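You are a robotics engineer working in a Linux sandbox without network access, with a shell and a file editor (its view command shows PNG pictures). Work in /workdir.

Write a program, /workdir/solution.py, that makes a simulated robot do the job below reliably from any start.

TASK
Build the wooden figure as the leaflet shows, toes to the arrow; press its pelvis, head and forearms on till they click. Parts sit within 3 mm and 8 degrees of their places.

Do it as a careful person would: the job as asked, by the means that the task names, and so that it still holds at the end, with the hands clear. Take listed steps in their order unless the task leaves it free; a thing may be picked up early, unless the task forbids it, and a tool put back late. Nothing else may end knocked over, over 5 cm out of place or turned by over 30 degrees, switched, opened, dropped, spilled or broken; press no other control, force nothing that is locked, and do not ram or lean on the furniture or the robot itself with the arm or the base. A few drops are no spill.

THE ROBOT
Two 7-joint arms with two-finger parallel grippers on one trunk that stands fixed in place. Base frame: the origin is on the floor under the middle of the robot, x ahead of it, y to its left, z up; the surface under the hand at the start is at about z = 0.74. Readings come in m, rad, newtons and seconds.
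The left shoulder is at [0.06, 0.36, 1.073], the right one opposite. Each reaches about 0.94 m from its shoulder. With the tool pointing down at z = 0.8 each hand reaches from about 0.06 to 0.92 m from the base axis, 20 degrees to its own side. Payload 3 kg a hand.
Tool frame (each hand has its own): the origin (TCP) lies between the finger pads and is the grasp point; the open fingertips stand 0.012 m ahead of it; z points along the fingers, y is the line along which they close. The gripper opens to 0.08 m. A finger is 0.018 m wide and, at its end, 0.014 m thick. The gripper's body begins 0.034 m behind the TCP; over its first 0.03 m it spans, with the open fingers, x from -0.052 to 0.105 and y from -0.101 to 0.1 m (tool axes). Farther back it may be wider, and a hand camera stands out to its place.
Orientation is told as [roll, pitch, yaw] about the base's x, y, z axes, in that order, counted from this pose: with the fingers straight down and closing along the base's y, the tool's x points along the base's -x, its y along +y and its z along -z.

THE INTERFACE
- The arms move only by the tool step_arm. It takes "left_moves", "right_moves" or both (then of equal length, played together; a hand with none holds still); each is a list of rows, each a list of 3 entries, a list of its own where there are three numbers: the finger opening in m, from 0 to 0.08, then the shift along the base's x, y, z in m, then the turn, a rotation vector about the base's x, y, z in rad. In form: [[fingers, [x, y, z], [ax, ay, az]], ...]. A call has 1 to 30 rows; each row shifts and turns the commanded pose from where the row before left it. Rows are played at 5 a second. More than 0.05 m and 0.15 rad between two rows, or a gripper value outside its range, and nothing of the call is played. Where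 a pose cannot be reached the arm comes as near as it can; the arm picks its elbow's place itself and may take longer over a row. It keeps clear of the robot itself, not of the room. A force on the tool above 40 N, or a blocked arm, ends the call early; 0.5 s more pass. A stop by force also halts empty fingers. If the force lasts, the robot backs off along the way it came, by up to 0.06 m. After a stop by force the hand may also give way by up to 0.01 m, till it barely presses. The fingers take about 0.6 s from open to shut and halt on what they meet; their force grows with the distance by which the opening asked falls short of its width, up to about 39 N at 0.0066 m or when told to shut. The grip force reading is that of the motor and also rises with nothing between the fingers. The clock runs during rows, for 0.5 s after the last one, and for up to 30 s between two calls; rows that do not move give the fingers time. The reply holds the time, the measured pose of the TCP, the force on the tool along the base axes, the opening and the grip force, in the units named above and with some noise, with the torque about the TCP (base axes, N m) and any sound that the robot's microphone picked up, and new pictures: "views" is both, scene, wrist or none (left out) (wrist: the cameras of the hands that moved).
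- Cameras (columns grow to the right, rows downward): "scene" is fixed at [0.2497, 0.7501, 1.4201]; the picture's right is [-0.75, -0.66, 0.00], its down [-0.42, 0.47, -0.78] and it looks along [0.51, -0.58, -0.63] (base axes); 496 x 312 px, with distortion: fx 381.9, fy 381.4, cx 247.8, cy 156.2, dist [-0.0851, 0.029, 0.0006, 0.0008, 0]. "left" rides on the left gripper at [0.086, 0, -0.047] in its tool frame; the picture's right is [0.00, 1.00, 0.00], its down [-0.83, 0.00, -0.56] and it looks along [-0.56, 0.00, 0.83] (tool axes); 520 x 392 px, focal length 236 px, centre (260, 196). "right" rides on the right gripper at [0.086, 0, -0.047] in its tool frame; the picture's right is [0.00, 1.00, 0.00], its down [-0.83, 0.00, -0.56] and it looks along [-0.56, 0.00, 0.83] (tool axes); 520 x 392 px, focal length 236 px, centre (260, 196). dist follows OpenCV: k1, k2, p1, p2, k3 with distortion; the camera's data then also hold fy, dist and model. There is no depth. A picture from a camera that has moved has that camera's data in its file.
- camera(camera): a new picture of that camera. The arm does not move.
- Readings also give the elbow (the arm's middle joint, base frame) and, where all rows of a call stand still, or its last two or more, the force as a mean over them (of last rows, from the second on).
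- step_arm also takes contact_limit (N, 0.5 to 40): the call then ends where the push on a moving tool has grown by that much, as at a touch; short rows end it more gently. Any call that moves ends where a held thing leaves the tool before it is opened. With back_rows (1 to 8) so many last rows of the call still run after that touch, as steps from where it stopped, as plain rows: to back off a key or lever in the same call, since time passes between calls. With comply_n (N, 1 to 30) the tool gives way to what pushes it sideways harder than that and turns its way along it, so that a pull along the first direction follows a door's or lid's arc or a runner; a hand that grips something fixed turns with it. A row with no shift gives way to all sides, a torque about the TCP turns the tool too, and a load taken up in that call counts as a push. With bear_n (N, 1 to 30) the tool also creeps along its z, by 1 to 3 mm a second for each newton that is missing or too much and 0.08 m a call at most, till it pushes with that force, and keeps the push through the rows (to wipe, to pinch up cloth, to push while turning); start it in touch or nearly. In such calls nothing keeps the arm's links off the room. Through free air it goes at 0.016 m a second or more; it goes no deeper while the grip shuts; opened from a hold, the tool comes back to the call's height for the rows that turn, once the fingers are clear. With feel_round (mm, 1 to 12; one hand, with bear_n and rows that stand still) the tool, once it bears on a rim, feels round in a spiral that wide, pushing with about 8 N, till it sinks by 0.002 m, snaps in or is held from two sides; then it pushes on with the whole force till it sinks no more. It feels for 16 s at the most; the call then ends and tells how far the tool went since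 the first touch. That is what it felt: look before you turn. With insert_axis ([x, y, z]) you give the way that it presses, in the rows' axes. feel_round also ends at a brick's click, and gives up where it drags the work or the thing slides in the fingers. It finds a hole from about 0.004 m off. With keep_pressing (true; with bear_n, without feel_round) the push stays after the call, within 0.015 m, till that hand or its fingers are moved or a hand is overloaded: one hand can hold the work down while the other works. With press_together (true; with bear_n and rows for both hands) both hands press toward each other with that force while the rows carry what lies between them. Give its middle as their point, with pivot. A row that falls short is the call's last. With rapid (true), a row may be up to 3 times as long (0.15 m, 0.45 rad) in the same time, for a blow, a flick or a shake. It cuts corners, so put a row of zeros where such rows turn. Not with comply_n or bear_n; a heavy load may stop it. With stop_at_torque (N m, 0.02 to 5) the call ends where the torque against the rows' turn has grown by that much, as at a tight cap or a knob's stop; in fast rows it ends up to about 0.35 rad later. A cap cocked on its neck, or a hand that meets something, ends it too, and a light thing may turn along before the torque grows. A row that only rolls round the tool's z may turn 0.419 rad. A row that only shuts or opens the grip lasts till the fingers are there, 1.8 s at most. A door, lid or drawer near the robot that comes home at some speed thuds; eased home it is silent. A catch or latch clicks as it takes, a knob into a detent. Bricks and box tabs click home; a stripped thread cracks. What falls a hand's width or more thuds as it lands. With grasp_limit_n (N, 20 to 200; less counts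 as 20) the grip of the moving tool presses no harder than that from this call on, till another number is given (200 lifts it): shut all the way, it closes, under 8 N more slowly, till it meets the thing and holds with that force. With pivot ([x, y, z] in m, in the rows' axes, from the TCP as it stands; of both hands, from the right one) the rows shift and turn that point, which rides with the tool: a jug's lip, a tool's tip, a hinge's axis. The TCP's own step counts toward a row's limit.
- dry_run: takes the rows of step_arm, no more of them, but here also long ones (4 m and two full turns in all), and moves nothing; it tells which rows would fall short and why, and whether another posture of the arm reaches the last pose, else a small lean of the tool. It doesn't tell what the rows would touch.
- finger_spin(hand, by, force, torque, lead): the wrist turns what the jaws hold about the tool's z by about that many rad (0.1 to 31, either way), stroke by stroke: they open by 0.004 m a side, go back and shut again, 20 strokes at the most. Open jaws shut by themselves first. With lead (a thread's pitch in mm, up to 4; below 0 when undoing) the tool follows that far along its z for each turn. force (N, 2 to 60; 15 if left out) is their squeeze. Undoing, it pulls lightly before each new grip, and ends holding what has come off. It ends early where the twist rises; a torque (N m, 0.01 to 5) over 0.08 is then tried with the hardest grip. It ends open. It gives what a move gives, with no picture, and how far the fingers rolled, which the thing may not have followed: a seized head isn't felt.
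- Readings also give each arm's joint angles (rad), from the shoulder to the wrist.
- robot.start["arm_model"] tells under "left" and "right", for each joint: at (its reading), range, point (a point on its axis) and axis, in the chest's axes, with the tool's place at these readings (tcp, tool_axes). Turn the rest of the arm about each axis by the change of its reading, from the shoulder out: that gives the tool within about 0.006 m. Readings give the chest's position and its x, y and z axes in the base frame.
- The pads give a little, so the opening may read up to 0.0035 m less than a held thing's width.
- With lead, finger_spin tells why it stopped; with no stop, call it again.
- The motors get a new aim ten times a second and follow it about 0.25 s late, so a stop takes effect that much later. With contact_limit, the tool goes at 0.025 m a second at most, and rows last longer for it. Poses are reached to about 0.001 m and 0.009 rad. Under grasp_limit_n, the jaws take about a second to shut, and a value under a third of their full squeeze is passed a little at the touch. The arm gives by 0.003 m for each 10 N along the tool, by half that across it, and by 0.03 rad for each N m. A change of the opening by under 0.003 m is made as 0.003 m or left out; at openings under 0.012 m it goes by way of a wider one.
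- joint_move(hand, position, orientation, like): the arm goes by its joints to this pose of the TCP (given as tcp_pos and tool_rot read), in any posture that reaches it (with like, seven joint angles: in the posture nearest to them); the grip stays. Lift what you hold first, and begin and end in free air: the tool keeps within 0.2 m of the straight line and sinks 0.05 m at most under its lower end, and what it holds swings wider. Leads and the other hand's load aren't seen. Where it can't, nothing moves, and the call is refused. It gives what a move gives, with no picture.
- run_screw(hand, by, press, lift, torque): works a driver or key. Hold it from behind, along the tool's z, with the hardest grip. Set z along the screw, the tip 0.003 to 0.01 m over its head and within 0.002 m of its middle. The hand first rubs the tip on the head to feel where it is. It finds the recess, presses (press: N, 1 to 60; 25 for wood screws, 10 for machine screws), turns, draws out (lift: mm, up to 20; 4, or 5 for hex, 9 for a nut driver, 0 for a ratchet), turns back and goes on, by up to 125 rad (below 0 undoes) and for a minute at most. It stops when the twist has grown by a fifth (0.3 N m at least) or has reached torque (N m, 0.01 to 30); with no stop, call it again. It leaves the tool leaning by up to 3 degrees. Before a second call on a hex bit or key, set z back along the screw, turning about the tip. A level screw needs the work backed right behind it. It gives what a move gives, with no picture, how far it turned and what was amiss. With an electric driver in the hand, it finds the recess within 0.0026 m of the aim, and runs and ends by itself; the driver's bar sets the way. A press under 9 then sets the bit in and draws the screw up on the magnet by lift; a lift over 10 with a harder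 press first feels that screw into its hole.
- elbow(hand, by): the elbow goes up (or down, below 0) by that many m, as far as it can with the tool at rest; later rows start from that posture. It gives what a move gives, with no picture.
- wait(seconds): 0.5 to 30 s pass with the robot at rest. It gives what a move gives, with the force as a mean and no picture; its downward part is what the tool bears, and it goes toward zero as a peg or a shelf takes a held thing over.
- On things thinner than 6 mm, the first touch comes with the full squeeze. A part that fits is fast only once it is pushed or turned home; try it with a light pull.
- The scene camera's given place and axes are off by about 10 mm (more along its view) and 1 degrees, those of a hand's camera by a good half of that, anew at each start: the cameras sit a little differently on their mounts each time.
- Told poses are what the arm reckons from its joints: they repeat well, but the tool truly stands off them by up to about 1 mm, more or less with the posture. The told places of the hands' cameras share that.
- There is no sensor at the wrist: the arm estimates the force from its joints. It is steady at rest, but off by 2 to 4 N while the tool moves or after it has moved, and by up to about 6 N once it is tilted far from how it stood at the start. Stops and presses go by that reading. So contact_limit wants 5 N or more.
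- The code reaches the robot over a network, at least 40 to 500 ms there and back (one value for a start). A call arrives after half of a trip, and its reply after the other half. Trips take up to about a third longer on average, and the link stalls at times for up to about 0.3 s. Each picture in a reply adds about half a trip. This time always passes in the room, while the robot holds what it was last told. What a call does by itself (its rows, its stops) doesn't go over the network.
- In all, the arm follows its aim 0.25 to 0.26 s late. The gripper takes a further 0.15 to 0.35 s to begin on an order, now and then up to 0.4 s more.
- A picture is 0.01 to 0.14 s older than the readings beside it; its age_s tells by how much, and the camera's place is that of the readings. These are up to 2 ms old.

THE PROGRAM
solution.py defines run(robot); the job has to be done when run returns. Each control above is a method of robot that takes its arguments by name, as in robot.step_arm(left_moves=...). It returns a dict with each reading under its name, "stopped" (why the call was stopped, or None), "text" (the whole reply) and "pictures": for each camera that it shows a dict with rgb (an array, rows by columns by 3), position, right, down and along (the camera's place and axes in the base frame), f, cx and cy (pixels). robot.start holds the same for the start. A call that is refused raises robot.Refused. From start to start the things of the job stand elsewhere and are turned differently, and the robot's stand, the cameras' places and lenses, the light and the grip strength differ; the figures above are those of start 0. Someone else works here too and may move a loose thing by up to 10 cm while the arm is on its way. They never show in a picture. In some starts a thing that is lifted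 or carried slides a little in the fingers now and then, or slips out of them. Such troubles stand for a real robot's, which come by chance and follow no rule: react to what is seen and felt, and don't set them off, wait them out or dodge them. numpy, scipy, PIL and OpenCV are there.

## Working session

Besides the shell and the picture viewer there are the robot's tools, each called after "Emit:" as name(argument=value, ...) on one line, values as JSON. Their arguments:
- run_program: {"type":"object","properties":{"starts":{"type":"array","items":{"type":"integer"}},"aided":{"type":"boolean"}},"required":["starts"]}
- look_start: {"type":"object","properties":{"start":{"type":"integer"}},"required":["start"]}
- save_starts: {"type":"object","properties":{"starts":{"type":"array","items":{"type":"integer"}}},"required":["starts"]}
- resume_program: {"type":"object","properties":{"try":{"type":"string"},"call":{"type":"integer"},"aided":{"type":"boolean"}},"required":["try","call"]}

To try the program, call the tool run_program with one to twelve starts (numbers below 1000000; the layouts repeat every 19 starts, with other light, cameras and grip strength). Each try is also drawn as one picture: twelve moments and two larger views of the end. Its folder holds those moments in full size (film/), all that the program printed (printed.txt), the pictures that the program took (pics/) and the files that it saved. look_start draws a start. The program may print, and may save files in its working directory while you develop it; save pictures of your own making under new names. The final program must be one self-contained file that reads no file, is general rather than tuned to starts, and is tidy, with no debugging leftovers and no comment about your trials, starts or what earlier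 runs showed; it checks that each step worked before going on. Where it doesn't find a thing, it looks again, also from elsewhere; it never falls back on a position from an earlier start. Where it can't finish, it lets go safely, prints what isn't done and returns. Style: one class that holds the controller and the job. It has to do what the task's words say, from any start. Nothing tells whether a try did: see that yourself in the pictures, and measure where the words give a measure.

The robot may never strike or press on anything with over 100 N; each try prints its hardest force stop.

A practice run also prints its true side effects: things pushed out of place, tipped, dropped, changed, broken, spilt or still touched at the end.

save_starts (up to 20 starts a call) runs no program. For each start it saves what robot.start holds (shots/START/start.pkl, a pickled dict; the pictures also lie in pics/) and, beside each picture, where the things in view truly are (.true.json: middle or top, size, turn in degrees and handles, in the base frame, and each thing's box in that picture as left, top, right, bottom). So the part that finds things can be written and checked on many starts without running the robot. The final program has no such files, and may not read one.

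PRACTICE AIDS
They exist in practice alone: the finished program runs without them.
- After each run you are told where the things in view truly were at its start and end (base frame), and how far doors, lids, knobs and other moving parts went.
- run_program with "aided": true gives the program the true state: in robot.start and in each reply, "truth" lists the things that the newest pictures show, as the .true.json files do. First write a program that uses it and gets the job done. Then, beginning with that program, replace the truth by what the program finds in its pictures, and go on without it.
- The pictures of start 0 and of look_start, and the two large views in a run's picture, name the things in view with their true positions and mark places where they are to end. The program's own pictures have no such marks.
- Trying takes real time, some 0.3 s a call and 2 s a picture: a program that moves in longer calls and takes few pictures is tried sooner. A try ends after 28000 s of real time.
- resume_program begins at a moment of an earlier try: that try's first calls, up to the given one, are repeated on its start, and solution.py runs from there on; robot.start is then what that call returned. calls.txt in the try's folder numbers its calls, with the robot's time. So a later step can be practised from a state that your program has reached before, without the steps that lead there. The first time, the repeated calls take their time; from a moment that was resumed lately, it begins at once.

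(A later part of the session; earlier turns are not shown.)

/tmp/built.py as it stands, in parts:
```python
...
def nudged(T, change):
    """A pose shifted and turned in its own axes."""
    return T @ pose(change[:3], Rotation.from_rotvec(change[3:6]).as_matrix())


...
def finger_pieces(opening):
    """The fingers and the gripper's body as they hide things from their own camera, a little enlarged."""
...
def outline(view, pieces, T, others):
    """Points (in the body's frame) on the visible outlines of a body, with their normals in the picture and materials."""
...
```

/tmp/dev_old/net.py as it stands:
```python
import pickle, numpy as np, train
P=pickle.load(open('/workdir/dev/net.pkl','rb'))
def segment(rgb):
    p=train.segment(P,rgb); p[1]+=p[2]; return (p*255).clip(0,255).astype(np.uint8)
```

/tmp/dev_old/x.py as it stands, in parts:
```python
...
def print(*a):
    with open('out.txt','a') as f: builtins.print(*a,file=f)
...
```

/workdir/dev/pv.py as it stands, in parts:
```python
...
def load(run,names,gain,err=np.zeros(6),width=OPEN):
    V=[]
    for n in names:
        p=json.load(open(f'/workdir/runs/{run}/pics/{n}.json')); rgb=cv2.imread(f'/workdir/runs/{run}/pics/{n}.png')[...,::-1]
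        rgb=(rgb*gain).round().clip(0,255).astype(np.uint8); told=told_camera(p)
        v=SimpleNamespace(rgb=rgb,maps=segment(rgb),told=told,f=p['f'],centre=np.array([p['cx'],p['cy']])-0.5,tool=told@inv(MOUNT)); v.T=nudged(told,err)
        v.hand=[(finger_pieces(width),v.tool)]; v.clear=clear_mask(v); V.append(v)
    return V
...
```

```bash
cd /workdir/dev; cat sight.py
```

```text
from find import *
from net import segment

# Views of the table's left half: where the camera is, the spot that it looks at, and the way that the fingers point.
SURVEY = [((0.40, 0.38, 1.07), (0.58, 0.38), (1, 0)), ((0.36, 0.12, 1.07), (0.50, 0.12), (1, 0.3)),
          ((0.58, 0.04, 1.12), (0.60, 0.28), (0.4, 1)), ((0.58, 0.12, 1.13), (0.74, 0.06), (1, -0.4)),
          ((0.70, 0.20, 1.11), (0.84, 0.10), (1, -0.8)), ((0.66, 0.34, 1.11), (0.79, 0.36), (1, 0.1)),
          ((0.56, 0.44, 1.10), (0.62, 0.24), (0.2, -1)), ((0.56, 0.28, 1.12), (0.52, 0.30), (1, 0.2))]
STUBBY = (*REVERSIBLE, "head")
PAD = np.array([0, 0, 0.003])


def middle_of(part):
    return apply(part.T, SHAPES[part.kind].middle)


def upright(T):
    return T[2, 2] > 0.999


def unlikeliness(part, grip, axes):
    """The cost of believing that a held part has gone to another grip; it slides most easily along the last of the axes."""
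    shift = (apply(grip @ inv(part.grip), PAD) - PAD) @ axes
    off_pads = np.linalg.norm((apply(grip, SHAPES[part.kind].skin) - PAD)[:, ::2], axis=1).min() > 0.007
    return 40 * np.hypot(*shift[:2]) + 4 * abs(shift[2]) + 0.15 * np.linalg.norm(gap(part.grip, grip)[1]) + off_pads


class Sight(Motion):
    # ---- seeing ----

    def bodies(self, *ignored):
        """The pieces and poses of all known parts, standing or held."""
        held = [(part, self.tool(hand) @ part.grip) for hand, part in self.held.items() if part and part not in ignored]
        return [(SHAPES[part.kind].pieces, T) for part, T in [(part, part.T) for part in self.standing(*ignored)] + held]

    def loose(self, *ignored):
        return [part for part in self.standing(*ignored) if not part.mounted]

    def look(self, hand, *goals, step=0.015, settling=False):
        """Take a picture, after a short move if there is a goal; what the hand holds is measured in it."""
        if goals:
            reply = self.slide(hand, *goals, step=step, views="wrist")
        else:
            reply = self.fingers(hand, self.opening[hand], 1, views="wrist")
        if reply["stopped"]:
            raise Stuck("the hand was stopped on its way")
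        picture = reply["pictures"][hand]
        rgb = (picture["rgb"] * self.gains[hand]).round().clip(0, 255).astype(np.uint8)
        view = SimpleNamespace(rgb=rgb, maps=segment(rgb), told=told_camera(picture), f=picture["f"],
                               centre=np.array([picture["cx"], picture["cy"]]) - 0.5, tool=self.tool(hand))
        view.T = nudged(view.told, self.mount_error[hand])
        view.hand = [(finger_pieces(self.width(hand)), view.tool)]
        part = self.held[hand]
        if part:
            self.measure_grip(hand, view, settling)
            view.hand.append((SHAPES[part.kind].pieces, view.tool @ part.grip))
        view.clear = clear_mask(view)
        return view

    def holds(self, hand):
        return self.width(hand) > 0.45 * self.held[hand].width

    def measure_grip(self, hand, view, settling):
        """Find how the held part sits: it settles along the fingers as they shut, and may slide down or pivot later."""
        part = self.held[hand]
        if not self.holds(hand):
            raise Stuck(f"the {part.kind} has slipped out")
        others, down = self.bodies(part), unit(-view.tool[2, :3] * [1, 0, 1])
        axes = frame([0, 0, 0], Z if settling else down, Y)[:3, :3]
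        slack = [0.0004, 0.0003, 0.0015] if settling else [0.0002, 0.0001, 0.0004]
        rolls = (part.kind == "pelvis") * (1 - (part.grip[:3, 2] @ axes[:, 1:]) ** 2)
        riders = self.riders() if part is self.base else []
        T, share, count = fit(part.kind, part.grip, [view], others, slack, [0.01, *0.004 + 0.026 * rolls], axes, 0.003,
                              held=True, riders=riders)
        if share < 0.75:
            shifts = [0 * Z, *(0.004 * np.vstack([X, -X, Z, -Z])), *np.outer([0.006, 0.012, 0.019, 0.027], down)]
            starts = [shifted(turn(Y, pivot) @ part.grip, shift) for shift in shifts for pivot in (0, 0.25, -0.25)]
            starts += [turn(axis, angle) @ part.grip for axis in (X, -X, Y, -Y) for angle in (0.5, 1.0) if part.kind in STUBBY]
            turn_slack = [0.15, *0.015 + 0.135 * np.maximum(rolls, part.kind in STUBBY)]
            fits = [fit(part.kind, start, [view], others, [0.0008, 0.0008, 0.004], turn_slack, axes, 0.005, held=True, riders=riders)
                    for start in starts]
            merits = [found * min(length / (0.8 * count + 1), 1) - unlikeliness(part, slid, axes) for slid, found, length in fits]
            if max(merits) > max(share + 0.15, 0.55):
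                T, share, count = fits[np.argmax(merits)]
        part.grip, part.doubts = (T, 0) if share > 0.45 else (part.grip, part.doubts + 1)

    def check_grip(self, hand):
        part = self.held[hand]
        if part.doubts > 1:
            raise Stuck(f"the {part.kind} doesn't sit in the fingers as it should")
        if not close(inv(part.grip), inv(part.taken), 0.009, 0.12 if part.kind == "pelvis" else np.pi):
            raise Stuck(f"the {part.kind} has slid too far in the fingers")

    def overview(self, hand):
        """Views of the table's half on a hand's side; with each search they lie farther from the usual places."""
        views, mirror = [], np.array([1, HANDS[hand], 1])
        for eye, at, heading in SURVEY:
            stray = self.random.uniform(-1, 1, 3) * (0.008 + 0.015 * min(self.searches, 3))
            for aside in ((0, 0, 0), (-0.04, 0, 0.07), (-0.08, 0.03, 0.14)):
                goal = aimed((np.add(eye, aside) + stray) * mirror, (np.append(at, TABLE) + 2 * stray * [1, 1, 0]) * mirror,
                             np.append(heading, 0) * mirror)
                if self.gripper_room([goal], OPEN, self.obstacles())[0] > 0.025:
                    try:
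                        self.travel(hand, goal)
                    except Stuck:
                        continue
                    self.opening[hand] = OPEN
                    views.append(self.look(hand))
                    break
        return views

    def explore(self):
        """Calibrate the hands' cameras and map the table."""
        views = []
        for hand in HANDS:
            self.gains[hand] = white_balance(self.robot.start["pictures"][hand]["rgb"])
            seen = self.overview(hand)
            self.mount_error[hand], misfit = calibrate(seen)
            if misfit > 0.001:
                seen += self.overview(hand)
                self.mount_error[hand], misfit = calibrate(seen)
            views += seen
        self.map_table(views)
        self.in_doubt = any(part.T is None for part in self.parts)

    def map_table(self, views):
        (self.front, self.back, self.end), self.boards, easel = find_scenery(views)
        self.take_stock(views)
        skin = block([-1.5, 1.5], [-1.5, 1.5], [3, 9.5]) / 1000
        self.fixtures = np.vstack([easel] + [peg + skin for peg in find_pegs(views, self.boards)])

    def take_stock(self, views):
        """Find the figure and all loose parts anew."""
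        T = find_base(views, self.riders())
        if T is not None:
            self.carry(self.base, T)
        loose = [part for part in self.parts if not part.mounted]
        for part in loose:
            part.T = None
        rods = [part.T @ pose([x, 0, 0]) for part in self.standing() if part is self.base for x in (0.014, -0.014)]
        known = self.bodies() + [(ROD_ROOM, rod) for rod in rods]
        for kind, T in find_parts(views, [part.kind for part in loose], self.level, (self.front, self.end), (self.back, 0.66), known):
            if all(np.linalg.norm((T - rod)[:2, 3]) > 0.006 for rod in rods):
                next(part for part in loose if part.kind == kind and part.T is None).T = T

    def search(self):
        """Look over the whole table again."""
        self.take_stock([view for hand in HANDS for view in self.overview(hand)])
        self.in_doubt, self.unseen = False, self.unseen[:0]
        self.searches = self.searches + 1 if any(part.T is None for part in self.parts) else 0

    def views_of(self, point, count, elevation):
        """Pictures of a point on the figure from so many sides."""
        points, views = self.obstacles(), []
        tree, options = cKDTree(points), []
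        for azimuth, rise in itertools.product(np.radians(np.arange(90, 271, 22.5)), (elevation, elevation + 0.3)):
            toward = np.array([np.cos(azimuth) * np.cos(rise), np.sin(azimuth) * np.cos(rise), np.sin(rise)])
            for sense in (1, -1):
                T = aimed(point + 0.19 * toward, point, sense * toward * [1, 1, 0])
                if self.gripper_room([T], OPEN, points)[0] > 0.012:
                    options.append((toward, T, abs(azimuth - np.pi) + rise))
        choices = [[cost + extra + 0.5 * self.parked(hand), hand, toward, T, posture] for hand in HANDS if options
                   for (toward, T, extra), posture, cost in zip(options, *self.reach(hand, [[o[1]] for o in options], tree))]
        while len(views) < count:
            cost, hand, toward, T, posture = min(choices, key=lambda choice: choice[0], default=[np.inf] * 5)
            if not np.isfinite(cost):
                raise Stuck("there is no place to look from")
            self.travel(hand, T, posture)
            views.append(self.look(hand))
            choices = [choice for choice in choices if choice[1] == hand and choice[2] @ toward < 0.88]
        return views

    def carry(self, part, T):
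        """Note a new pose for a part, and for all that sits on it."""
        for rider in self.figure():
            if rider.carrier is part:
                self.carry(rider, T @ inv(part.T) @ rider.T)
        part.T = T

    def riders(self):
        """The bodies on the base, with their poses in its frame."""
        return [(SHAPES[part.kind].pieces, inv(self.base.T) @ part.T) for part in self.figure()[1:]]

    def lose(self, part, why):
        """Give up what was believed about a part's place."""
        self.in_doubt, part.sure = True, False
        if not part.mounted:
            part.T = None
        raise Stuck(f"the {part.kind} {why}")

    def suspect(self, kind, T):
        """Keep clear of the room that a part would take at this pose, till the table has been looked over."""
        self.unseen, self.in_doubt = np.vstack([self.unseen, apply(T, SHAPES[kind].skin)]), True

    def recognise(self, part, views):
        """Measure a loose part in close views; it may turn out to be of another kind, or to be gone."""
        others, kind = self.bodies(part), part.kind
        rivals = [p for p in self.parts if not p.mounted and p not in self.held.values()
                  and 0.55 < SHAPES[p.kind].volume / SHAPES[kind].volume < 1.8]
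        found = identify(views, apply(part.T, SHAPES[kind].skin), {p.kind for p in rivals}, self.level, others, [(kind, part.T)])
        best = max(found, key=lambda k: found[k][0] * (1.03 if k == kind else 1), default=None)
        if best is not None:
            T, share, _ = fit(best, found[best][1], views, others, *leeway(found[best][1]), search=0.002)
        if best is None or share < 0.55:
            self.lose(part, "is not where it was")
        part.T = T
        if best != kind:
            next(p for p in rivals if p.kind == best).kind, part.kind = kind, best
            raise Stuck(f"what looked like the {kind} is the {best}")

    def refit(self, part, views, tip):
        """Correct the pose of a part of the figure if enough of its outline is found; the trunk takes the whole figure along."""
        others, T = self.bodies(part, *self.held.values()), part.T
        if upright(self.base.T) and T[2, 2] > 0.99:
            T = frame([*T[:2, 3], part.height], Z, T[:3, 0])
        turn_slack = [0.002, 0.002, 0.05] if part is self.base else [0.01, 0.01, 0.06]
        T, share, count = fit(part.kind, T, views, others, [0.003, 0.003, 0.001], turn_slack, search=0.006)
        if share < 0.5 or count < 20:
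            return False
        if tip is not None:
            T = fit(part.kind, T, views, others, 0.0005, 1e-4, search=0.0015, near=tip)[0]
        if part.kind in ("pelvis", "chest"):
            self.carry(self.base, shifted(self.base.T, (apply(T, SHAPES[part.kind].middle) - middle_of(part)) * [1, 1, 0]))
        self.carry(part, T)
        return True

    def measure_mounted(self, part, views, tip=None):
        """Measure a part of the figure, most of all round a pin's tip; where too little of it shows, go by the whole figure."""
        limb = part.kind in ("upper arm", "forearm")
        if limb:
            self.measure_mounted(part.carrier, views)
        if self.refit(part, views, tip):
            return
        others = self.bodies(*self.held.values(), *self.figure())
        T, share, count = fit("base", self.base.T, views, others, [0.003, 0.003, 0.0005], [0.001, 0.001, 0.04], search=0.008,
                              riders=self.riders())
        if count > 40 and share < 0.5:
            self.lose(self.base, "is not where it was")
        if count > 40:
            self.carry(self.base, T)
        if not self.refit(part, views, tip) and limb and wood_share(part.kind, part.T, views, self.bodies(part, *self.held.values())) < 0.3:
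            self.lose(part, "is not on the figure")

    def find_spin(self, foot, views):
        """Find how a foot is turned on its rod; its toes can't point at the other rod."""
        gain = judge(views, apply(foot.T, 0.008 * Z), 0.05, 0.0015, self.bodies(foot))
        outward = unit((foot.T - self.base.T)[:3, 3] * [1, 1, 0])
        poses = [(foot.T @ turn(Z, angle), angle) for angle in np.arange(-np.pi, np.pi, 0.12)]
        T = max((choice for choice in poses if choice[0][:3, 1] @ outward < 0.8),
                key=lambda choice: gain("foot", choice[0]) - 30 * abs(choice[1]))[0]
        fitted = fit("foot", T, views, self.bodies(foot), 0.0007, [0.003, 0.003, 0.1], search=0.003)[0]
        foot.T = T @ turn(Z, gap(T, fitted)[1][2])

    def sits(self, part, views, least):
        """Whether views show a mounted part where it should be: so great a share of its wood and outline, or more yet of its wood."""
        if part.kind == "foot":
            self.find_spin(part, views)
        others, axes = self.bodies(part), part.T[:3, :3]
        T, share, count = fit(part.kind, part.T, views, others, [0.0015, 0.0015, 0.002], [0.015, 0.015, 0.3], axes, 0.004)
        near = np.linalg.norm(gap(part.T, T)[0]) < min(0.007, 0.24 * np.ptp(SHAPES[part.kind].skin[:, 2]))
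        return near and wood_share(part.kind, T, views, others) > least + 0.25 * (share < least or count < 12)
```

```bash
cd /workdir/dev; cat harness.py; sed -n 95,262p vision.py
```

```text
"""dev wrapper: logs everything, saves views and per-step states"""
import re, sys, os, time, pickle, traceback, builtins
import job, sight, find, motion
from job import *
np.set_printoptions(precision=1,suppress=True,linewidth=200)
NAMES={'figure base':'base','figure foot':'foot','figure shin':'shin','knee ball':'knee','figure thigh':'thigh','waist ball':'waist','figure chest':'chest','figure neck':'neck','upper arm':'upper arm','figure pelvis':'pelvis','figure head':'head','figure forearm':'forearm'}
def log(*a):
    with open('out.txt','a') as f: builtins.print(*a,file=f)
def job_print(t):
    if not t.startswith('Mishap'): builtins.print(t[:200])
    elif not isinstance(sys.exc_info()[1],Stuck): log('!! Error',traceback.format_exc()[-700:])
job.print=job_print
mm=lambda v:np.asarray(v)*1000
def stuck_init(self,*a): Exception.__init__(self,*a); log('!! STUCK',*a,'@',traceback.extract_stack()[-2].name)
Stuck.__init__=stuck_init
_fit=sight.fit; LAST={'fit':(0,0,0)}
def fit_spy(*a,**k): r=_fit(*a,**k); LAST['fit']=r; return r
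sight.fit=job.fit=fit_spy
def sh(): return f'sh{LAST["fit"][1]:.2f}/{LAST["fit"][2]}'
class Dev(Job):
    tries=8
    def __init__(s,robot,saved=None):
        if saved: s.__dict__.update(saved); s.robot=robot; s.state.update(robot.start); s.patch()
        else: super().__init__(robot); s.n=0
        s.nv=0; s.vf=open('views.pkl','wb'); s.t0=time.time()
    def patch(s):
        for k,v in vars(Job(SimpleNamespace(start=s.state))).items(): s.__dict__.setdefault(k,v)
        for k,t in figure_seats().items():
            if k!='base': s.seats[k].at,s.seats[k].pin,s.seats[k].spins=t.at,t.pin,t.spins; s.seats[k].__dict__.setdefault('threaded',False)
            s.seats[k].on_base=t.on_base; p=s.seats[k].part
            if p is not None: p.__dict__.setdefault('carrier',None if k=='base' else s.seats[k].carrier.part); p.__dict__.setdefault('height',TABLE+t.on_base[2,3])
        if s.base_home is None and s.site is not None: s.base_home=facing(s.site)
        for p in s.parts:
            for k,v in (('carrier',None),('height',TABLE),('sure',True)): p.__dict__.setdefault(k,v)
    first=0
    def steps(s):
        s.list=super().steps()[s.first:int(open('/workdir/dev/last.txt').read())+1 if os.path.exists('/workdir/dev/last.txt') else None]; s.step=s.first-1; return s.list
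    def persist(s,step,*a,**k):
        if step==s.park: return super().persist(step,*a,**k)
        s.step+=1; log(f'== step {s.step} {s.list[s.step-s.first][0]} c{s.n} t{s.state["time"]:.1f} real{time.time()-s.t0:.0f}')
        d={k:v for k,v in s.__dict__.items() if k not in('robot','vf','list')}; d['state']={k:v for k,v in s.state.items() if k!='pictures'}
        pickle.dump(d,open(f'state{s.step}.pkl','wb'))
        return super().persist(step,*a,tries=min(s.tries,k['tries']))
    def call(s,control,**a):
        try: r=super().call(control,**a)
        except s.robot.Refused as e: log('   refused',control,str(e)[:260],'from',np.round(s.joints(a['hand']),2).tolist() if 'hand' in a else '','like',np.round(a.get('like',0),2).tolist()); raise
        s.n+=1
        with open('joints.pkl','ab') as f: pickle.dump(dict(n=s.n,control=control,args=a,text=r['text'],time=r['time'],q={h:s.joints(h) for h in HANDS},tool={h:s.tool(h) for h in HANDS}),f)
        ex=[l for l in r['text'].split('\n') if not l.startswith(('left_','right_','time','chest','stop')) and 'joints allow' not in l and 'hardest press' not in l]
        hs=[h for h in HANDS if h+'_moves' in a or a.get('hand')==h]
        if r['stopped'] or ex or a.get('contact_limit',0)>10 or traceback.extract_stack()[-2].name=='press':
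            log(f"   c{s.n} {control} lim={a.get('contact_limit')}",re.sub(r'stopped in |the force on the tool|\(\w+ hand\)','',str(r['stopped']))[:70],ex,*[f"{h[0]} F{np.array(r[h+'_contact_force'])} p{mm(r[h+'_tcp_pos'])}" for h in hs])
        return r
    def look(s,hand,*g,**k):
        s.state.pop('pictures',None)
        try: return super().look(hand,*g,**k)
        finally:
            p=s.state.get('pictures',{}).get(hand)
            if p is not None:
                part=s.held[hand]; pickle.dump(dict(png=cv2.imencode('.png',p['rgb'])[1],told=told_camera(p),err=s.mount_error[hand],gain=s.gains[hand],f=p['f'],centre=np.array([p['cx'],p['cy']])-0.5,tool=s.tool(hand),width=s.width(hand),side=hand,call=s.n,step=getattr(s,'step',-1),
                    held=(part.kind,part.grip) if part else None,held_number=part.number if part else None,numbers=[q.number for q in s.standing()],mounted=[q.mounted for q in s.standing()],
                    tools={h:(s.tool(h),s.width(h),(s.held[h].kind,s.held[h].grip) if s.held[h] else None) for h in HANDS},
                    bodies=[(q.kind,q.T) for q in s.standing()],boards=s.boards,truth=s.state.get('truth')),s.vf); s.vf.flush(); s.nv+=1
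    def terr(s,part,T=None):
        T=part.T if T is None else T
        if T is None: return ''
        c=np.vstack([p.corners for p in SHAPES[part.kind].pieces]); c=apply(T,(c.min(0)+c.max(0))/2)
        ts=[t for t in s.state.get('truth') or [] if NAMES.get(t['name'])==part.kind]
        if not ts: return ''
        t=min(ts,key=lambda t:np.linalg.norm(c-t['centre'])); return f"err{mm(c-t['centre'])} tilt{np.degrees(np.arccos(T[2,2].clip(-1,1))):.0f}/{t['tilt']} yaw{np.degrees(np.arctan2(T[1,0],T[0,0])):.0f}/{t['yaw']:.0f}"
    def measure_grip(s,hand,view,settling):
        p=s.held[hand]; g=p.grip
        try: super().measure_grip(hand,view,settling)
        finally:
            m=SHAPES[p.kind].middle; d=mm(apply(p.grip,m)-apply(g,m)); a=np.degrees(gap(g,p.grip)[1])
            if abs(d).max()>0.5 or abs(a).max()>1 or LAST['fit'][1]<0.7: log(f'   v{s.nv} grip {p.kind} d{d} a{a}',sh(),s.terr(p,view.tool@p.grip))
    def measure_mounted(s,p,views,tip=None):
        g=p.T
        try: super().measure_mounted(p,views,tip)
        finally: log(f'   v{s.nv-1} carrier {p.kind} d{mm(p.T[:3,3]-g[:3,3])} a{np.degrees(gap(g,p.T)[1])}',sh(),s.terr(p))
    def recognise(s,p,views):
        g=p.T; super().recognise(p,views); m=SHAPES[p.kind].middle; log(f'   v{s.nv-1} see {p.kind} d{mm(apply(p.T,m)-apply(g,m))}',sh(),s.terr(p))
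    def sits(s,p,views,least):
        r=super().sits(p,views,least); log(f'   v{s.nv-1} sits {p.kind} {r} d{mm(gap(p.T,LAST["fit"][0])[0])}',sh(),f'w{wood_share(p.kind,LAST["fit"][0],views,s.bodies(p)):.2f}',s.terr(p)); return r
    def refit(s,p,views,tip):
        r=super().refit(p,views,tip)
        if not r: log(f'   v{s.nv-1} weak {p.kind}',sh())
        return r
    def take_stock(s,views):
        super().take_stock(views); log(f'v{s.nv} stock missing',[p.kind for p in s.parts if p.T is None],'lying',[p.kind for p in s.standing() if p.T[2,2]<0.95 and not p.mounted])
    def explore(s):
        super().explore(); log('scene',np.round([s.front,s.back,s.end],2).tolist(),len(s.boards),*[mm(e) for e in s.mount_error.values()])
        pickle.dump({'T':[p.T for p in s.parts]}|{k:getattr(s,k) for k in ('boards','fixtures','front','back','end')}|{'start':{k:v for k,v in s.robot.start.items() if k not in('pictures','truth')}},open('scene.pkl','wb'))
    def grip(s,plan):
        g=plan.grasp; log(f'c{s.n} grip {plan.part.kind} {plan.hand} at{mm(plan.part.T[:3,3])} tilt{np.degrees(np.arccos(-g.tool[2,2].clip(-1,1))):.0f} w{mm(g.width):.0f}+{mm(g.opening-g.width):.0f} cost{plan.cost:.1f}'); super().grip(plan)
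    def put_down(s,hand,goals):
        p=s.held[hand]; super().put_down(hand,goals); log(f'   put {p.kind} at{mm(p.T[:3,3])} z{p.T[2,2]:.2f}',sh())
    def over_seat(s,hand,seat):
        r=super().over_seat(hand,seat); log(f'   v{s.nv-1} c{s.n} over seat {mm(r)} pin{mm(seat.pin):.0f} F{np.array(s.state[hand+"_contact_force"])}'); return r
    def foot_angle(s,seat):
        a=super().foot_angle(seat); log(f'   v{s.nv-1} foot angle {np.degrees(a):.1f}',sh(),s.terr(seat.part)); return a
    def swing_chest(s,a): log(f'   swing {np.degrees(a):.1f}'); super().swing_chest(a)
    def nudge(s,seat,a,b): log(f'   nudge {np.degrees(a):.1f} -> {np.degrees(b):.1f}'); super().nudge(seat,a,b)
def run(robot,cls=Dev):
    first,saved=0,None
    if os.path.exists('/workdir/dev/resume.txt'):
        r,first=open('/workdir/dev/resume.txt').read().split(); first=int(first); saved=pickle.load(open(f'/workdir/runs/{r}/state{first}.pkl','rb'))
    d=cls(robot,saved)
    d.first=first
    try: d.build(); builtins.print('done',d.n,d.nv,d.state['time'])
    except Exception as e: log(traceback.format_exc()[-900:]); builtins.print('failed',repr(e))
    return matches


def calibrate(views):
    """The error of a hand camera's mount, from the table's grain in several views; and the misfit that is left."""
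    error = np.zeros(7)

    def misfit(error):
        for view in views:
            view.T = nudged(view.told, error)
        level = TABLE + error[6]
        apart = [(on_level(a, here, level) - on_level(b, there, level))[:, :2].ravel() for a, here, b, there in matches]
        return 1000 * np.concatenate(apart + [np.full(30, 0.3 * error[6])])

    for search, scales in ((24, (5, 1.5, 0.5)), (6, (0.4,)), (3, (0.3,))):
        matches = table_matches(views, search)
        for scale in scales:
            error = least_squares(misfit, error, loss="cauchy", f_scale=scale, x_scale=0.001).x
        left = misfit(error)[:-30]
    return error[:6], np.median(abs(left)) / 1000 if len(left) > 200 else np.inf


def finger_pieces(opening):
    """The fingers and the gripper's body as they hide things from their own camera, a little enlarged."""
    pieces = [convex(FINGER, block([-22, 22], [-100, 100], [-40, -33]))]
    for side, w in itertools.product((1, -1), [opening * 500]):
        pad = block([-10.5, 10.5], [side * (w - 1), side * (w + 15)], [-10, 13])
        stem = np.vstack([block([-10.5, 10.5], [side * (w + 4), side * (w + 16)], [-8]),
                          block([-13, 13], [side * (w + 10), side * (w + 30)], [-36])])
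        pieces += [convex(FINGER, pad), convex(FINGER, stem)]
    return pieces


def clear_mask(view):
    """Where the fingers and their load leave the picture free."""
    clear = np.ones(view.rgb.shape[:2], np.uint8)
    for pieces, T in view.hand:
        for piece in pieces:
            cv2.fillConvexPoly(clear, cv2.convexHull(project(view, apply(T, piece.corners))[0].astype(np.int32)), 0)
    return clear


def cast(view, pixels, bodies):
    """The material met first at each pixel, the number of its body and its depth; bodies are (pieces, pose)."""
    rays, eye = rays_of(view, pixels), view.T[:3, 3]
    nearest, material, owner = np.full(len(rays), np.inf), np.zeros(len(rays), int), np.full(len(rays), -1)
    axis = unit(rays.mean(0))
    spread = np.arccos((unit(rays) @ axis).min().clip(-1, 1))
    for number, (pieces, T) in enumerate(bodies):
        for piece in pieces:
            to_centre = apply(T, piece.centre) - eye
            distance = np.linalg.norm(to_centre)
            if np.arccos(np.clip(to_centre @ axis / distance, -1, 1)) < spread + np.arcsin(min(piece.radius / distance, 1)):
                depth = pierce(piece, T, eye, rays)
                first = depth < nearest
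                nearest[first], material[first], owner[first] = depth[first], piece.material, number
    return material, owner, nearest


def outline(view, pieces, T, others):
    """Points (in the body's frame) on the visible outlines of a body, with their normals in the picture and materials."""
    points, normals, materials = [], [], []
    for piece in pieces:
        pixels, depth = project(view, apply(T, piece.corners))
        if depth.min() < 0.012:
            continue
        order = cv2.convexHull(pixels.astype(np.float32), returnPoints=False)[:, 0]
        order = np.append(order, order[0])
        edges = np.diff(pixels[order], axis=0)
        run = np.append(0, np.cumsum(np.linalg.norm(edges, axis=1)))
        count = int(np.clip(run[-1] / (1.5 if piece.material == HOLE else 3), 8, 120))
        places = (np.arange(count) + 0.5) * run[-1] / count
        which = np.searchsorted(run, places) - 1
        share = ((places - run[which]) / (run[which + 1] - run[which]))[:, None]
        points.append(piece.corners[order[which]] * (1 - share) + piece.corners[order[which + 1]] * share)
        normals.append(unit(edges[which, ::-1] * [1, -1]))
        materials.append(np.full(count, piece.material))
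    if not points:
        return np.zeros((0, 3)), np.zeros((0, 2)), np.zeros(0, int)
    points, normals, materials = np.vstack(points), np.vstack(normals), np.concatenate(materials)
    pixels = project(view, apply(T, points))[0]
    met, owner, _ = cast(view, np.vstack([pixels - 0.4 * normals, pixels + 1.5 * normals]),
                      [(pieces, T)] + view.hand + others)
    inside, outside = met.reshape(2, -1)
    keep = (inside == materials) & (owner[:len(points)] == 0) & (outside != materials) & (outside != FINGER)
    keep &= in_picture(view, pixels) & ~((materials == WOOD) & (outside == HOLE))
    return points[keep], normals[keep], materials[keep]


def find_edges(view, pixels, normals, materials, reach):
    """How far along each normal its material ends in the picture, and how clearly."""
    offsets = np.arange(-np.ceil(reach) - 2, np.ceil(reach) + 2.1, 0.5)
    lines = pixels[:, None] + offsets[:, None] * normals[:, None]
    profile = np.zeros(lines.shape[:2], np.float32)
    for material in np.unique(materials):
        chosen = materials == material
        profile[chosen] = sample(view.maps[material], lines[chosen]) / 255
    fall, places = np.maximum(-np.diff(profile), 0), offsets[1:] - 0.25
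    smooth = cv2.blur(fall, (5, 1))
    peak = places[(smooth * np.exp(-(places / reach) ** 2)).argmax(1)]
    fall = fall * (abs(places - peak[:, None]) < 2.1)
    clarity = fall.sum(1)
    return (fall * places).sum(1) / (clarity + 1e-6), clarity * (clarity > 0.2)


def wood_share(kind, T, views, others):
    """How wooden the views look where only this body would make them so; one half where they don't tell."""
    beliefs = [np.full(12, 0.5)]
    for view in views:
        pixels = project(view, apply(T, SHAPES[kind].skin))[0].clip(0, 2 * view.centre)
        pixels = block(*[np.arange(low, high + 1, 2.0) for low, high in zip(pixels.min(0), pixels.max(0))], [0])[:, :2]
        before, _, behind = cast(view, pixels, view.hand + others)
        after, _, depth = cast(view, pixels, [(SHAPES[kind].pieces, T)])
        telling = (after == WOOD) & (before != WOOD) & (depth < behind) & in_picture(view, pixels)
        columns, rows = pixels[telling].round().astype(int).T
        beliefs.append((view.maps[WOOD, rows, columns] + GLARE * view.maps[PRINT, rows, columns]) / 255)
    return np.concatenate(beliefs).mean()


def fit(kind, T, views, others, slack, turn_slack, axes=np.eye(3), search=0.005, held=False, near=None, riders=()):
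    """Move a body from pose T till its outlines lie on those in the views.

    slack and turn_slack tell how far it may be off along and about the given axes. A held body's pose is told
    in the tool's frame. With near, only the outline round that point of the body counts. Riders are bodies, with
    poses in its frame, that count as part of it. Gives the pose, the share of the outline that was found, and the
    outline's length.
    """
    pieces, start = SHAPES[kind].pieces + [moved(piece, at) for rider, at in riders for piece in rider], T
    middle = pieces[0].centre
    spread = np.concatenate([np.broadcast_to(slack, 3), np.broadcast_to(turn_slack, 3)])
    both = np.kron(np.eye(2), axes)
    prior = both @ np.diag(spread ** -2.0) @ both.T
    share = count = 0
    for width in (search, search, max(0.5 * search, 0.0015), 0.0015, 0.001):
        seen, worth = [], []
        for view in views:
            carrier = view.tool if held else np.eye(4)
            points, normals, materials = outline(view, pieces, carrier @ T, others)
            if near is not None:
                nearby = np.linalg.norm(points - near, axis=1) < 0.045
                points, normals, materials = points[nearby], normals[nearby], materials[nearby]
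            if len(points):
                pixels, depth = project(view, apply(carrier @ T, points))
                reach = np.clip(width * view.f / depth.mean(), 2.0, 25.0)
                offset, clarity = find_edges(view, pixels, normals, materials, reach)
                seen.append((view, carrier, points, normals, (pixels * normals).sum(1) + offset, clarity, reach))
                worth.append(np.where(materials == STEEL, 0.3 if held else 1.0, 1.0))
        if not seen:
            return T, 0.0, 0
        for _ in range(3):
            centre = apply(T, middle)
            strayed = np.concatenate([centre - apply(start, middle), gap(start, T)[1]])
            H, g, found = prior.copy(), -prior @ strayed, []
            for view, carrier, points, normals, edge, clarity, reach in seen:
                placed = apply(T, points)
                pixels, depth = project(view, apply(carrier, placed))
                slope = np.column_stack([normals * view.f, -((pixels - view.centre) * normals).sum(1)]) / depth[:, None]
                slope = slope @ view.T[:3, :3].T @ carrier[:3, :3]
                J = np.hstack([slope, np.cross(placed - centre, slope)])
                error = edge - (pixels * normals).sum(1)
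                weight = clarity ** 2 / (1 + (error / (0.45 * reach)) ** 2) / 1.2 ** 2
                H, g = H + J.T @ (J * weight[:, None]), g + J.T @ (weight * error)
                found.append((clarity > 0) & (abs(error) < 1.0 + 0.0005 * view.f / depth))
            change = np.linalg.solve(H, g)
            T = pose(centre + change[:3]) @ turn(change[3:], 1) @ pose(-centre) @ T
        found = np.concatenate(found)
        share, count = np.average(found, weights=np.concatenate(worth)), len(found)
    return T, share, count
```

```bash
cd /workdir/dev; cat motion.py
```

```text
from shapes import *
from scipy.spatial import cKDTree
from scipy.sparse.csgraph import dijkstra
import itertools

HANDS = {"left": 1, "right": -1}
OPEN = 0.08
WALL_GAP = 0.02
MOUNT = frame([0.086, 0, -0.047], [-0.56, 0, 0.83], Y)


class Stuck(Exception):
    """A step could not be done as planned."""


def euler(R):
    """Roll, pitch and yaw of a tool orientation, as the robot tells them."""
    R = R @ TOOL_DOWN
    roll = np.arctan2(R[2, 1], R[2, 2])
    R = R @ turn(X, -roll)[:3, :3]
    return [roll, np.arctan2(-R[2, 0], R[2, 2]), np.arctan2(-R[0, 1], R[1, 1])]


def shifted(T, by):
    return pose(T[:3, 3] + by, T[:3, :3])


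def gap(A, B):
    """The shift and the turn, in base axes, that lead from pose A to pose B."""
    return B[:3, 3] - A[:3, 3], Rotation.from_matrix(B[:3, :3] @ A[:3, :3].T).as_rotvec()


def close(A, B, shift, twist):
    """Whether two poses differ by less than a shift and a turn."""
    return bool((np.linalg.norm(gap(A, B), axis=1) < [shift, twist]).all())


def aimed(eye, at, heading):
    """The tool pose that puts its camera at eye, looking at a point, with the fingers toward heading."""
    along = unit(np.subtract(at, eye))
    return frame(eye, along, np.cross(heading, along)) @ inv(MOUNT)


def arm_balls(arm, q):
    """Centres and radii of balls around the forearm, the wrist and (the last five) the gripper."""
    points, axes, tool = forward(arm, q)
    elbow, wrist = points[:, 3], points[:, 4]
    along, inward = arm["axes"][0, 2] * axes[:, 4], arm["axes"][0, 2] * axes[:, 5]
    forearm = [(0, -0.005, 0.058), (0, 0.04, 0.06), (0, 0.085, 0.06), (0.06, 0.08, 0.055), (0.12, 0.06, 0.06), (0.18, 0.035, 0.065),
               (0.24, 0.005, 0.066), (0.31, 0, 0.068)]
    balls = [(wrist - back * along + aside * inward, radius) for back, aside, radius in forearm]
    balls += [(elbow + side * 0.06 * axes[:, 3], 0.075) for side in (1, -1)]
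    local = [((0, 0, -0.2), 0.055), ((0, 0, -0.25), 0.05), ((0, 0, -0.01), 0.035), ((0, 0, -0.09), 0.06),
             ((0, 0.07, -0.08), 0.055), ((0, -0.07, -0.08), 0.055), ((0.08, 0, -0.055), 0.035)]
    balls += [(tool[:, :3, 3] + tool[:, :3, :3] @ centre, radius) for centre, radius in local]
    return np.stack([centre for centre, _ in balls], 1), np.array([radius for _, radius in balls]), tool


def other(hand):
    return "right" if hand == "left" else "left"


def backed(T, by):
    """A tool pose drawn back along the fingers."""
    return T @ pose([0, 0, -by])


class Motion:
    def __init__(self, robot):
        self.robot = robot
        self.state = dict(robot.start)
        self.clicks = 0
        self.arms = {hand: arm_from(robot.start, hand) for hand in HANDS}
        self.opening = {hand: OPEN for hand in HANDS}
        self.held = {hand: None for hand in HANDS}
        self.trail = {hand: [self.joints(hand)] for hand in HANDS}
        self.parking = {}
        for hand, side in HANDS.items():
            q, cost = postures(self.arms[hand], frame([0.34, 0.38 * side, 1.14], -Z, -X)[None])
            self.parking[hand] = q[0, cost.argmin()]
        self.random = np.random.default_rng(0)
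        self.way_out = {hand: None for hand in HANDS}
        self.last_goal, self.shunned = None, []
        self.parts = [SimpleNamespace(number=k, kind=kind, T=None, mounted=kind == "base", carrier=None, height=TABLE, sure=True)
                      for k, kind in enumerate(STOCK)]
        self.base, self.boards = self.parts[0], []
        self.mount_error = {hand: np.zeros(6) for hand in HANDS}
        self.gains = {hand: np.ones(3) for hand in HANDS}
        self.unseen = np.zeros((0, 3))
        self.fixtures = block(np.arange(0.3, 1.0, 0.02), np.arange(-0.6, 0.7, 0.02), [TABLE + 0.19])
        self.fixtures[(self.fixtures[:, 0] > 0.75) & (self.fixtures[:, 1] > -0.05), 2] = TABLE + 0.25
        self.front, self.back, self.end = 0.3, 1.0, -0.52

    # ---- moving ----

    def call(self, control, **arguments):
        reply = getattr(self.robot, control)(**arguments)
        self.state.update(reply)
        heard = " ".join(line for line in reply["text"].splitlines() if line.startswith("heard"))
        self.clicks += heard.count("snap") + heard.count("click") - heard.count("pop")
        return reply

    def tool(self, hand):
        rotation = Rotation.from_euler("xyz", self.state[hand + "_tool_rot"]).as_matrix()
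        return pose(self.state[hand + "_tcp_pos"], rotation @ TOOL_DOWN)

    def joints(self, hand):
        return np.array(self.state[hand + "_joint angles"])

    def width(self, hand):
        return self.state[hand + "_grip_width"]

    def rows(self, hand, goals, step):
        """Rows that lead the tool from pose to pose in straight lines."""
        rows = []
        for here, goal in zip([self.tool(hand)] + goals, goals):
            shift, twist = gap(here, goal)
            count = min(int(max(np.linalg.norm(shift) / step, np.linalg.norm(twist) / 0.08)) + 1, 29 // len(goals))
            rows += [[self.opening[hand], list(shift / count), list(twist / count)]] * count
        return rows + [[self.opening[hand], [0, 0, 0], [0, 0, 0]]]

    def slide(self, hand, *goals, step=0.015, **options):
        return self.call("step_arm", **{hand + "_moves": self.rows(hand, list(goals), step)}, **options)

    def fingers(self, hand, opening, rows=3, **options):
        self.opening[hand] = opening
        return self.call("step_arm", **{hand + "_moves": [[opening, [0, 0, 0], [0, 0, 0]]] * rows}, **options)

    def figure(self):
        """The base and the parts on it."""
        return [part for part in self.parts if part.mounted]

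    def standing(self, *ignored):
        """The parts whose places are known and that no hand carries."""
        ignored = [*ignored, *self.held.values()] + self.figure() * (self.base in self.held.values())
        return [part for part in self.parts if part.T is not None and part not in ignored]

    def obstacles(self, *ignored):
        """Points on the easel, the pegs and the known parts, and where something unseen may be."""
        return np.vstack([self.fixtures, self.unseen] + [apply(part.T, SHAPES[part.kind].skin) for part in self.standing(*ignored)])

    def level(self, points):
        """The height of what lies under points: the table, a board or the figure's base."""
        z = np.where(board_distance(self.boards, points) < 0.002, BOARD, TABLE)
        if self.base in self.standing():
            z = np.where(np.linalg.norm(points[..., :2] - self.base.T[:2, 3], axis=-1) < 0.069, TABLE + 0.022, z)
        return z

    def wall_distance(self, points):
        return np.minimum(self.back - points[..., 0], points[..., 1] - self.end + WALL_GAP)

    def gripper_room(self, tools, opening, points):
        """How far the gripper stays from the points, the table and the walls at each tool pose, up to 3 cm."""
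        tools, boxes = np.array(tools), gripper_boxes(opening)
        corners = np.vstack([block(*box.T) for box in boxes])
        low, high = corners.min(0) - 0.03, corners.max(0) + 0.03
        middle = tools[:, :3, 3] - 0.08 * tools[:, :3, 2]
        points = points[((points > middle.min(0) - 0.19) & (points < middle.max(0) + 0.19)).all(1)]
        room = []
        for T in tools:
            local = (points - T[:3, 3]) @ T[:3, :3]
            local = local[((local > low) & (local < high)).all(1)]
            room.append(box_distance(boxes, local).min(initial=0.03))
        placed = corners @ tools[:, :3, :3].transpose(0, 2, 1) + tools[:, None, :3, 3]
        return np.minimum(room, np.minimum(placed[..., 2] - self.level(placed) + 0.002, self.wall_distance(placed) - 0.005).min(1))

    def arm_room(self, hand, q, tree):
        """How far the arm behind the gripper stays from obstacles, walls and the other arm in each posture."""
        centres, radii, _ = arm_balls(self.arms[hand], q)
        second = other(hand)
        aside = self.joints(second) if self.held[second] else self.parking[second]
        apart = np.linalg.norm(centres[:, :, None] - arm_balls(self.arms[second], aside[None])[0], axis=-1) - radii[:, None] - radii
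        centres, radii = centres[:, :-5], radii[:-5]
        near = np.minimum(tree.query(centres, distance_upper_bound=0.12)[0], self.wall_distance(centres))
        near = np.minimum(near, centres[..., 2] - BOARD)
        return np.minimum((near - radii).min(1), apart.min((1, 2)))

    def room(self, hand, q, space):
        """How far the whole arm stays from everything in each posture; what it holds is also kept over the table."""
        tools, tree = forward(self.arms[hand], q)[2], space.tree
        room = np.minimum(self.arm_room(hand, q, tree), self.gripper_room(tools, self.width(hand), tree.data))
        part = self.held[hand]
        if part:
            skin = apply(part.grip, SHAPES[part.kind].skin[::3]) @ tools[:, :3, :3].transpose(0, 2, 1) + tools[:, None, :3, 3]
            near = np.minimum(tree.query(skin, distance_upper_bound=0.03)[0], skin[..., 2] - BOARD)
            room = np.min([room, near.min(1), self.wall_distance(skin).min(1), tools[:, 0, 3] - self.front + space.overhang], 0)
            if part.kind == "base":
                room[(tools @ part.grip)[:, 2, 2] < (self.tool(hand) @ part.grip)[2, 2] - 0.04] = -1
        return room

    def reach(self, hand, chains, tree):
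        """For each chain of nearby tool poses, the best posture at its first pose and its cost (infinite: none)."""
        arm, chains = self.arms[hand], np.array(chains)
        q, cost = postures(arm, chains[:, 0])
        cost = cost + 0.05 * abs(q - self.joints(hand)).max(2)
        for T in (T for side, T in self.shunned if side == hand):
            cost += 1.5 * np.exp(-(((chains[:, 0] - T) * [2, 2, 2, 20]) ** 2).sum((1, 2)))[:, None]
        which = np.nonzero(np.isfinite(cost))
        if len(which[0]):
            following = q[which]
            room = self.arm_room(hand, following, tree)
            fine = room > 0.012
            for k in range(1, chains.shape[1]):
                before = following
                following, met = settle(arm, chains[which[0], k], before, 7, margin=0.08, pull=0.0)
                fine &= met & (abs(following - before).max(1) < 0.7) & (self.arm_room(hand, following, tree) > 0.005)
            cost[which] = np.where(fine, cost[which] + 30 * np.maximum(0.04 - room, 0), np.inf)
        best = cost.argmin(1)
        return q[np.arange(len(q)), best], cost.min(1)

    def waypoints(self, hand, start, goal, scatter):
        """The start, the goal, and raised, withdrawn or earlier postures to go by, strewn wider with scatter."""
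        arm, seeds, vias = self.arms[hand], [], []
        for q, T in zip((start, goal), forward(arm, np.array([start, goal]))[2]):
            inward = unit((arm["points"][0] - T[:3, 3]) * [1, 1, 0])
            for back, rise, draw in [(0.05, 0.02, 0), (0, 0.08, 0), (0.03, 0.16, 0.03), (0.08, 0.05, 0.1), (0, 0.27, 0.12)] * (1 + 2 * scatter):
                vias.append(shifted(backed(T, back), rise * Z + draw * inward + self.random.normal(0, 0.025 * scatter, 3)))
                seeds.append(q + self.random.normal(0, 0.1 * scatter, 7))
        q, met = settle(arm, np.array(vias), np.array(seeds), 12, margin=0.1, pull=0.0)
        hubs = start + self.random.uniform(0, 1, (16, 7)) * (goal - start)
        hubs[:, :4] += self.random.uniform(0.3, 1, (16, 1)) * ([0.0, -0.3, 0.0, 2.0] - hubs[:, :4])
        return np.vstack([start, goal, q[met], hubs, self.parking[hand], *self.trail[hand][-5:]])

    def passable(self, hand, ends, rooms, space):
        """Whether the joints can go straight from one posture to another; rooms tell how tight the two ends are."""
        count = int(np.clip(np.linalg.norm((ends[1] - ends[0]) * [40, 40, 30, 30, 18, 18, 8]), 4, 60))
        q, steps = np.linspace(*ends, count), np.arange(count)
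        track = forward(self.arms[hand], q)[2][:, :3, 3]
        swing = np.linalg.norm(track - np.linspace(track[0], track[-1], count), axis=1).max()
        first, last = rooms - 0.2 * abs(rooms)
        need = np.minimum(first + 0.002 * (steps - 1), last + 0.002 * (steps[::-1] - 1))
        need = np.clip(need, min(0.003, rooms.min() - 0.001), space.margin)
        return (swing < 0.19 and track[:, 2].min() > track[[0, -1], 2].min() - 0.04
                and all((self.room(hand, q[k::3], space) >= need[k::3]).all() for k in range(3)))

    def travel(self, hand, goal, posture=None):
        """Go to a tool pose in free air by the joints, round whatever is in the way; an idle other hand goes aside."""
        if not self.held[other(hand)] and posture is not self.parking[hand]:
            self.park(other(hand))
        tree, self.last_goal = cKDTree(self.obstacles()), (hand, goal)
        if posture is None:
            (posture,), (cost,) = self.reach(hand, [[goal]], tree)
            if not np.isfinite(cost):
                raise Stuck("a pose is out of reach")
        for scatter, margin, overhang in ((0, 0.02, 0.01), (1, 0.015, 0.04), (1, 0.01, 0.1), (2, 0.005, 0.3)):
            if self.route(hand, goal, posture, SimpleNamespace(tree=tree, scatter=scatter, margin=margin, overhang=overhang)):
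                return
        raise Stuck("there is no free way")

    def route(self, hand, goal, posture, space):
        """Look for the shortest free chain of joint moves to a posture and follow it; tells whether there was one."""
        nodes = self.waypoints(hand, self.joints(hand), posture, space.scatter)
        tools, rooms = forward(self.arms[hand], nodes)[2], self.room(hand, nodes, space)
        tools[1] = goal
        length, checked, here = abs(nodes[:, None] - nodes).max(2) + 0.7, set(), 0
        length[2:, 2:] += 4 * np.maximum(TABLE + 0.4 - np.minimum.outer(tools[2:, 2, 3], tools[2:, 2, 3]), 0)
        if self.held[hand]:
            length += 8 * np.maximum(tools[:, 2, 3] - tools[:2, 2, 3].max() - 0.07, 0)
        length[2:][rooms[2:] < 0.6 * space.margin] = np.inf
        while here != 1:
            onward, legs = dijkstra(length.T, indices=1, return_predecessors=True)[1], []
            if onward[here] < 0 or len(checked) > 150 * (1 + space.scatter):
                return False
            while not legs or legs[-1][1] != 1:
                at = legs[-1][1] if legs else here
                legs.append((at, onward[at]))
            unchecked = [leg for leg in legs if leg not in checked]
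            if unchecked:
                leg = unchecked[-1]
                checked.add(leg)
                if not self.passable(hand, nodes[list(leg)], rooms[list(leg)], space):
                    length[leg] = np.inf
                continue
            ahead, start = onward[here], self.joints(hand)
            try:
                self.follow(hand, tools[ahead], nodes[ahead])
                here = ahead
            except self.robot.Refused:
                if (self.joints(hand) != start).any():
                    return False
                length[here, ahead] = np.inf
        return True

    def follow(self, hand, goal, posture):
        """Move the joints straight to a posture; with a load in short stretches, lest the arm take a way of its own."""
        count = int(abs(posture - self.joints(hand)).max() / 0.9) + 1 if self.held[hand] else 1
        between = np.linspace(self.joints(hand), posture, count + 1)[1:]
        for q, T in zip(between, [*forward(self.arms[hand], between)[2][:-1], goal]):
            if self.call("joint_move", hand=hand, position=list(T[:3, 3]), orientation=euler(T[:3, :3]), like=list(q))["stopped"]:
                raise Stuck("the arm was stopped on its way")
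        self.trail[hand].append(self.joints(hand))

    def parked(self, hand):
        return abs(self.joints(hand) - self.parking[hand]).max() < 0.1

    def park(self, hand):
        if not self.parked(hand):
            self.travel(hand, forward(self.arms[hand], self.parking[hand][None])[2][0], self.parking[hand])
```

```bash
cd /workdir/dev; export OPENBLAS_NUM_THREADS=1; ls ../runs | tail -20; cat > hc.py <<'EOF'
import sys,glob,pickle,collections
from job import *
def views(run):
    f=open(run+'/views.pkl','rb')
    while True:
        try: yield pickle.load(f)
        except EOFError: return
res=collections.defaultdict(list)
for run in sorted(sum([glob.glob('/workdir/runs/'+p+'*') for p in sys.argv[1:]],[])):
    last=None
    try: vs=list(views(run))
    except FileNotFoundError: continue
    for i,v in enumerate(vs):
        if v['held'] and (v['held_number'],v['step'])!=last:
            last=(v['held_number'],v['step'])
            kind,grip=v['held']
            view=SimpleNamespace(rgb=np.zeros((392,520,3)),f=v['f'],centre=v['centre'],tool=v['tool'],T=nudged(v['told'],v['err']))
            view.hand=[(finger_pieces(v['width']),v['tool'])]
            p,n,m=outline(view,SHAPES[kind].pieces,v['tool']@grip,[])
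            ax=grip[:3,2]
            res[kind].append((len(p),round(float(np.degrees(np.arctan2(ax[0],-ax[2])))),run[-7:],i))
for k,r in res.items():
    r.sort(); print(k,len(r),r[:10] if k!='forearm' else [(a,b) for a,b,_,_ in r])
EOF
python3 hc.py 042 044 045
```

```text
042_start95
042_start96
042_start97
043_start92
044_start100
044_start101
044_start102
044_start103
044_start104
044_start105
044_start98
044_start99
045_start105
045_start106
045_start107
045_start108
045_start109
045_start110
045_start111
045_start112
base 25 [(275, 27, 'tart104', 24), (403, -26, 'start95', 47), (417, 0, 'start96', 18), (422, -15, 'tart103', 24), (422, 0, 'start94', 30), (425, 0, 'start98', 24), (426, 0, 'tart106', 18), (428, 0, 'tart108', 30), (428, 0, 'tart110', 24), (430, 0, 'tart109', 43)]
foot 52 [(18, 38, 'start92', 55), (42, 0, 'tart109', 18), (50, 0, 'tart105', 49), (50, 1, 'tart105', 18), (51, 0, 'tart105', 18), (52, 0, 'tart100', 18), (52, 0, 'tart105', 30), (53, -1, 'tart109', 61), (53, 1, 'tart100', 42), (54, 0, 'tart108', 36)]
shin 47 [(41, 0, 'tart103', 92), (43, 0, 'tart103', 84), (58, 0, 'start94', 66), (59, 0, 'start94', 74), (66, -27, 'tart107', 76), (68, -27, 'tart100', 80), (68, 62, 'tart102', 86), (78, 0, 'tart107', 68), (82, 0, 'start92', 134), (83, 0, 'tart110', 62)]
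knee 44 [(46, 0, 'tart107', 94), (47, 0, 'tart107', 86), (48, 0, 'tart102', 94), (48, 0, 'tart103', 108), (48, 0, 'tart109', 152), (48, 0, 'tart110', 78), (49, 0, 'start99', 84), (49, 0, 'tart109', 103), (49, 0, 'tart110', 70), (50, 0, 'tart104', 72)]
thigh 48 [(40, 0, 'tart103', 40), (40, 0, 'tart103', 124), (42, 0, 'tart103', 116), (79, 0, 'start92', 174), (79, 0, 'tart107', 24), (81, 0, 'tart107', 104), (81, 0, 'tart107', 112), (84, 0, 'tart110', 88), (87, 0, 'tart102', 118), (87, 0, 'tart104', 104)]
pelvis 26 [(27, 92, 'start93', 102), (67, 80, 'tart101', 140), (67, 98, 'tart109', 180), (68, 100, 'tart110', 108), (77, 82, 'tart104', 120), (120, 96, 'start94', 120), (121, 96, 'start96', 118), (122, 90, 'start92', 186), (131, 93, 'start97', 100), (138, 97, 'start98', 106)]
waist 24 [(72, -15, 'tart102', 157), (74, -15, 'tart104', 128), (75, 0, 'tart110', 116), (75, 0, 'tart111', 114), (77, 0, 'tart100', 132), (77, 0, 'tart107', 132), (77, 15, 'tart112', 128), (78, -15, 'tart106', 122), (78, -1, 'start97', 108), (78, 0, 'start98', 114)]
chest 23 [(61, -38, 'tart100', 30), (64, -38, 'tart107', 142), (69, -38, 'tart106', 136), (92, 1, 'start94', 136), (109, 1, 'start96', 134), (111, -26, 'start92', 202), (112, -27, 'tart104', 136), (115, 1, 'start93', 118), (119, -27, 'tart111', 122), (131, 1, 'start97', 116)]
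neck 22 [(57, 0, 'tart105', 134), (57, 0, 'tart110', 132), (58, 0, 'tart112', 144), (61, 0, 'tart107', 18), (61, 0, 'tart108', 211), (63, -15, 'tart101', 164), (63, 0, 'start99', 142), (63, 0, 'tart104', 18), (64, -15, 'start92', 212), (64, 0, 'tart104', 144)]
head 21 [(44, 71, 'tart110', 142), (45, 83, 'tart108', 219), (46, 86, 'start99', 150), (46, 92, 'tart104', 152), (47, -144, 'start94', 152), (47, 108, 'tart112', 152), (48, 107, 'tart105', 144), (51, 74, 'start97', 152), (51, 91, 'tart103', 168), (51, 92, 'start98', 146)]
upper arm 44 [(20, 38, 'start93', 169), (28, 38, 'start94', 174), (30, 0, 'start94', 24), (30, 0, 'start94', 58), (30, 0, 'start96', 166), (31, 0, 'start94', 166), (35, 0, 'start92', 228), (35, 0, 'start96', 158), (35, 0, 'start97', 184), (35, 0, 'tart101', 18)]
forearm 40 [(10, 62), (12, 62), (16, 49), (18, 39), (21, 48), (22, 49), (26, 49), (39, 48), (42, 0), (43, 0), (44, 0), (46, 0), (47, 0), (47, 0), (48, 0), (48, 0), (49, 0), (50, 0), (51, -38), (52, 0), (52, 0), (53, 0), (54, 0), (54, 0), (54, 0), (56, 0), (56, 0), (58, 0), (64, -15), (64, -15), (71, -49), (74, -27), (78, -49), (82, -49), (88, -49), (90, -49), (90, -49), (91, -49), (92, -49), (99, -49)]
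```

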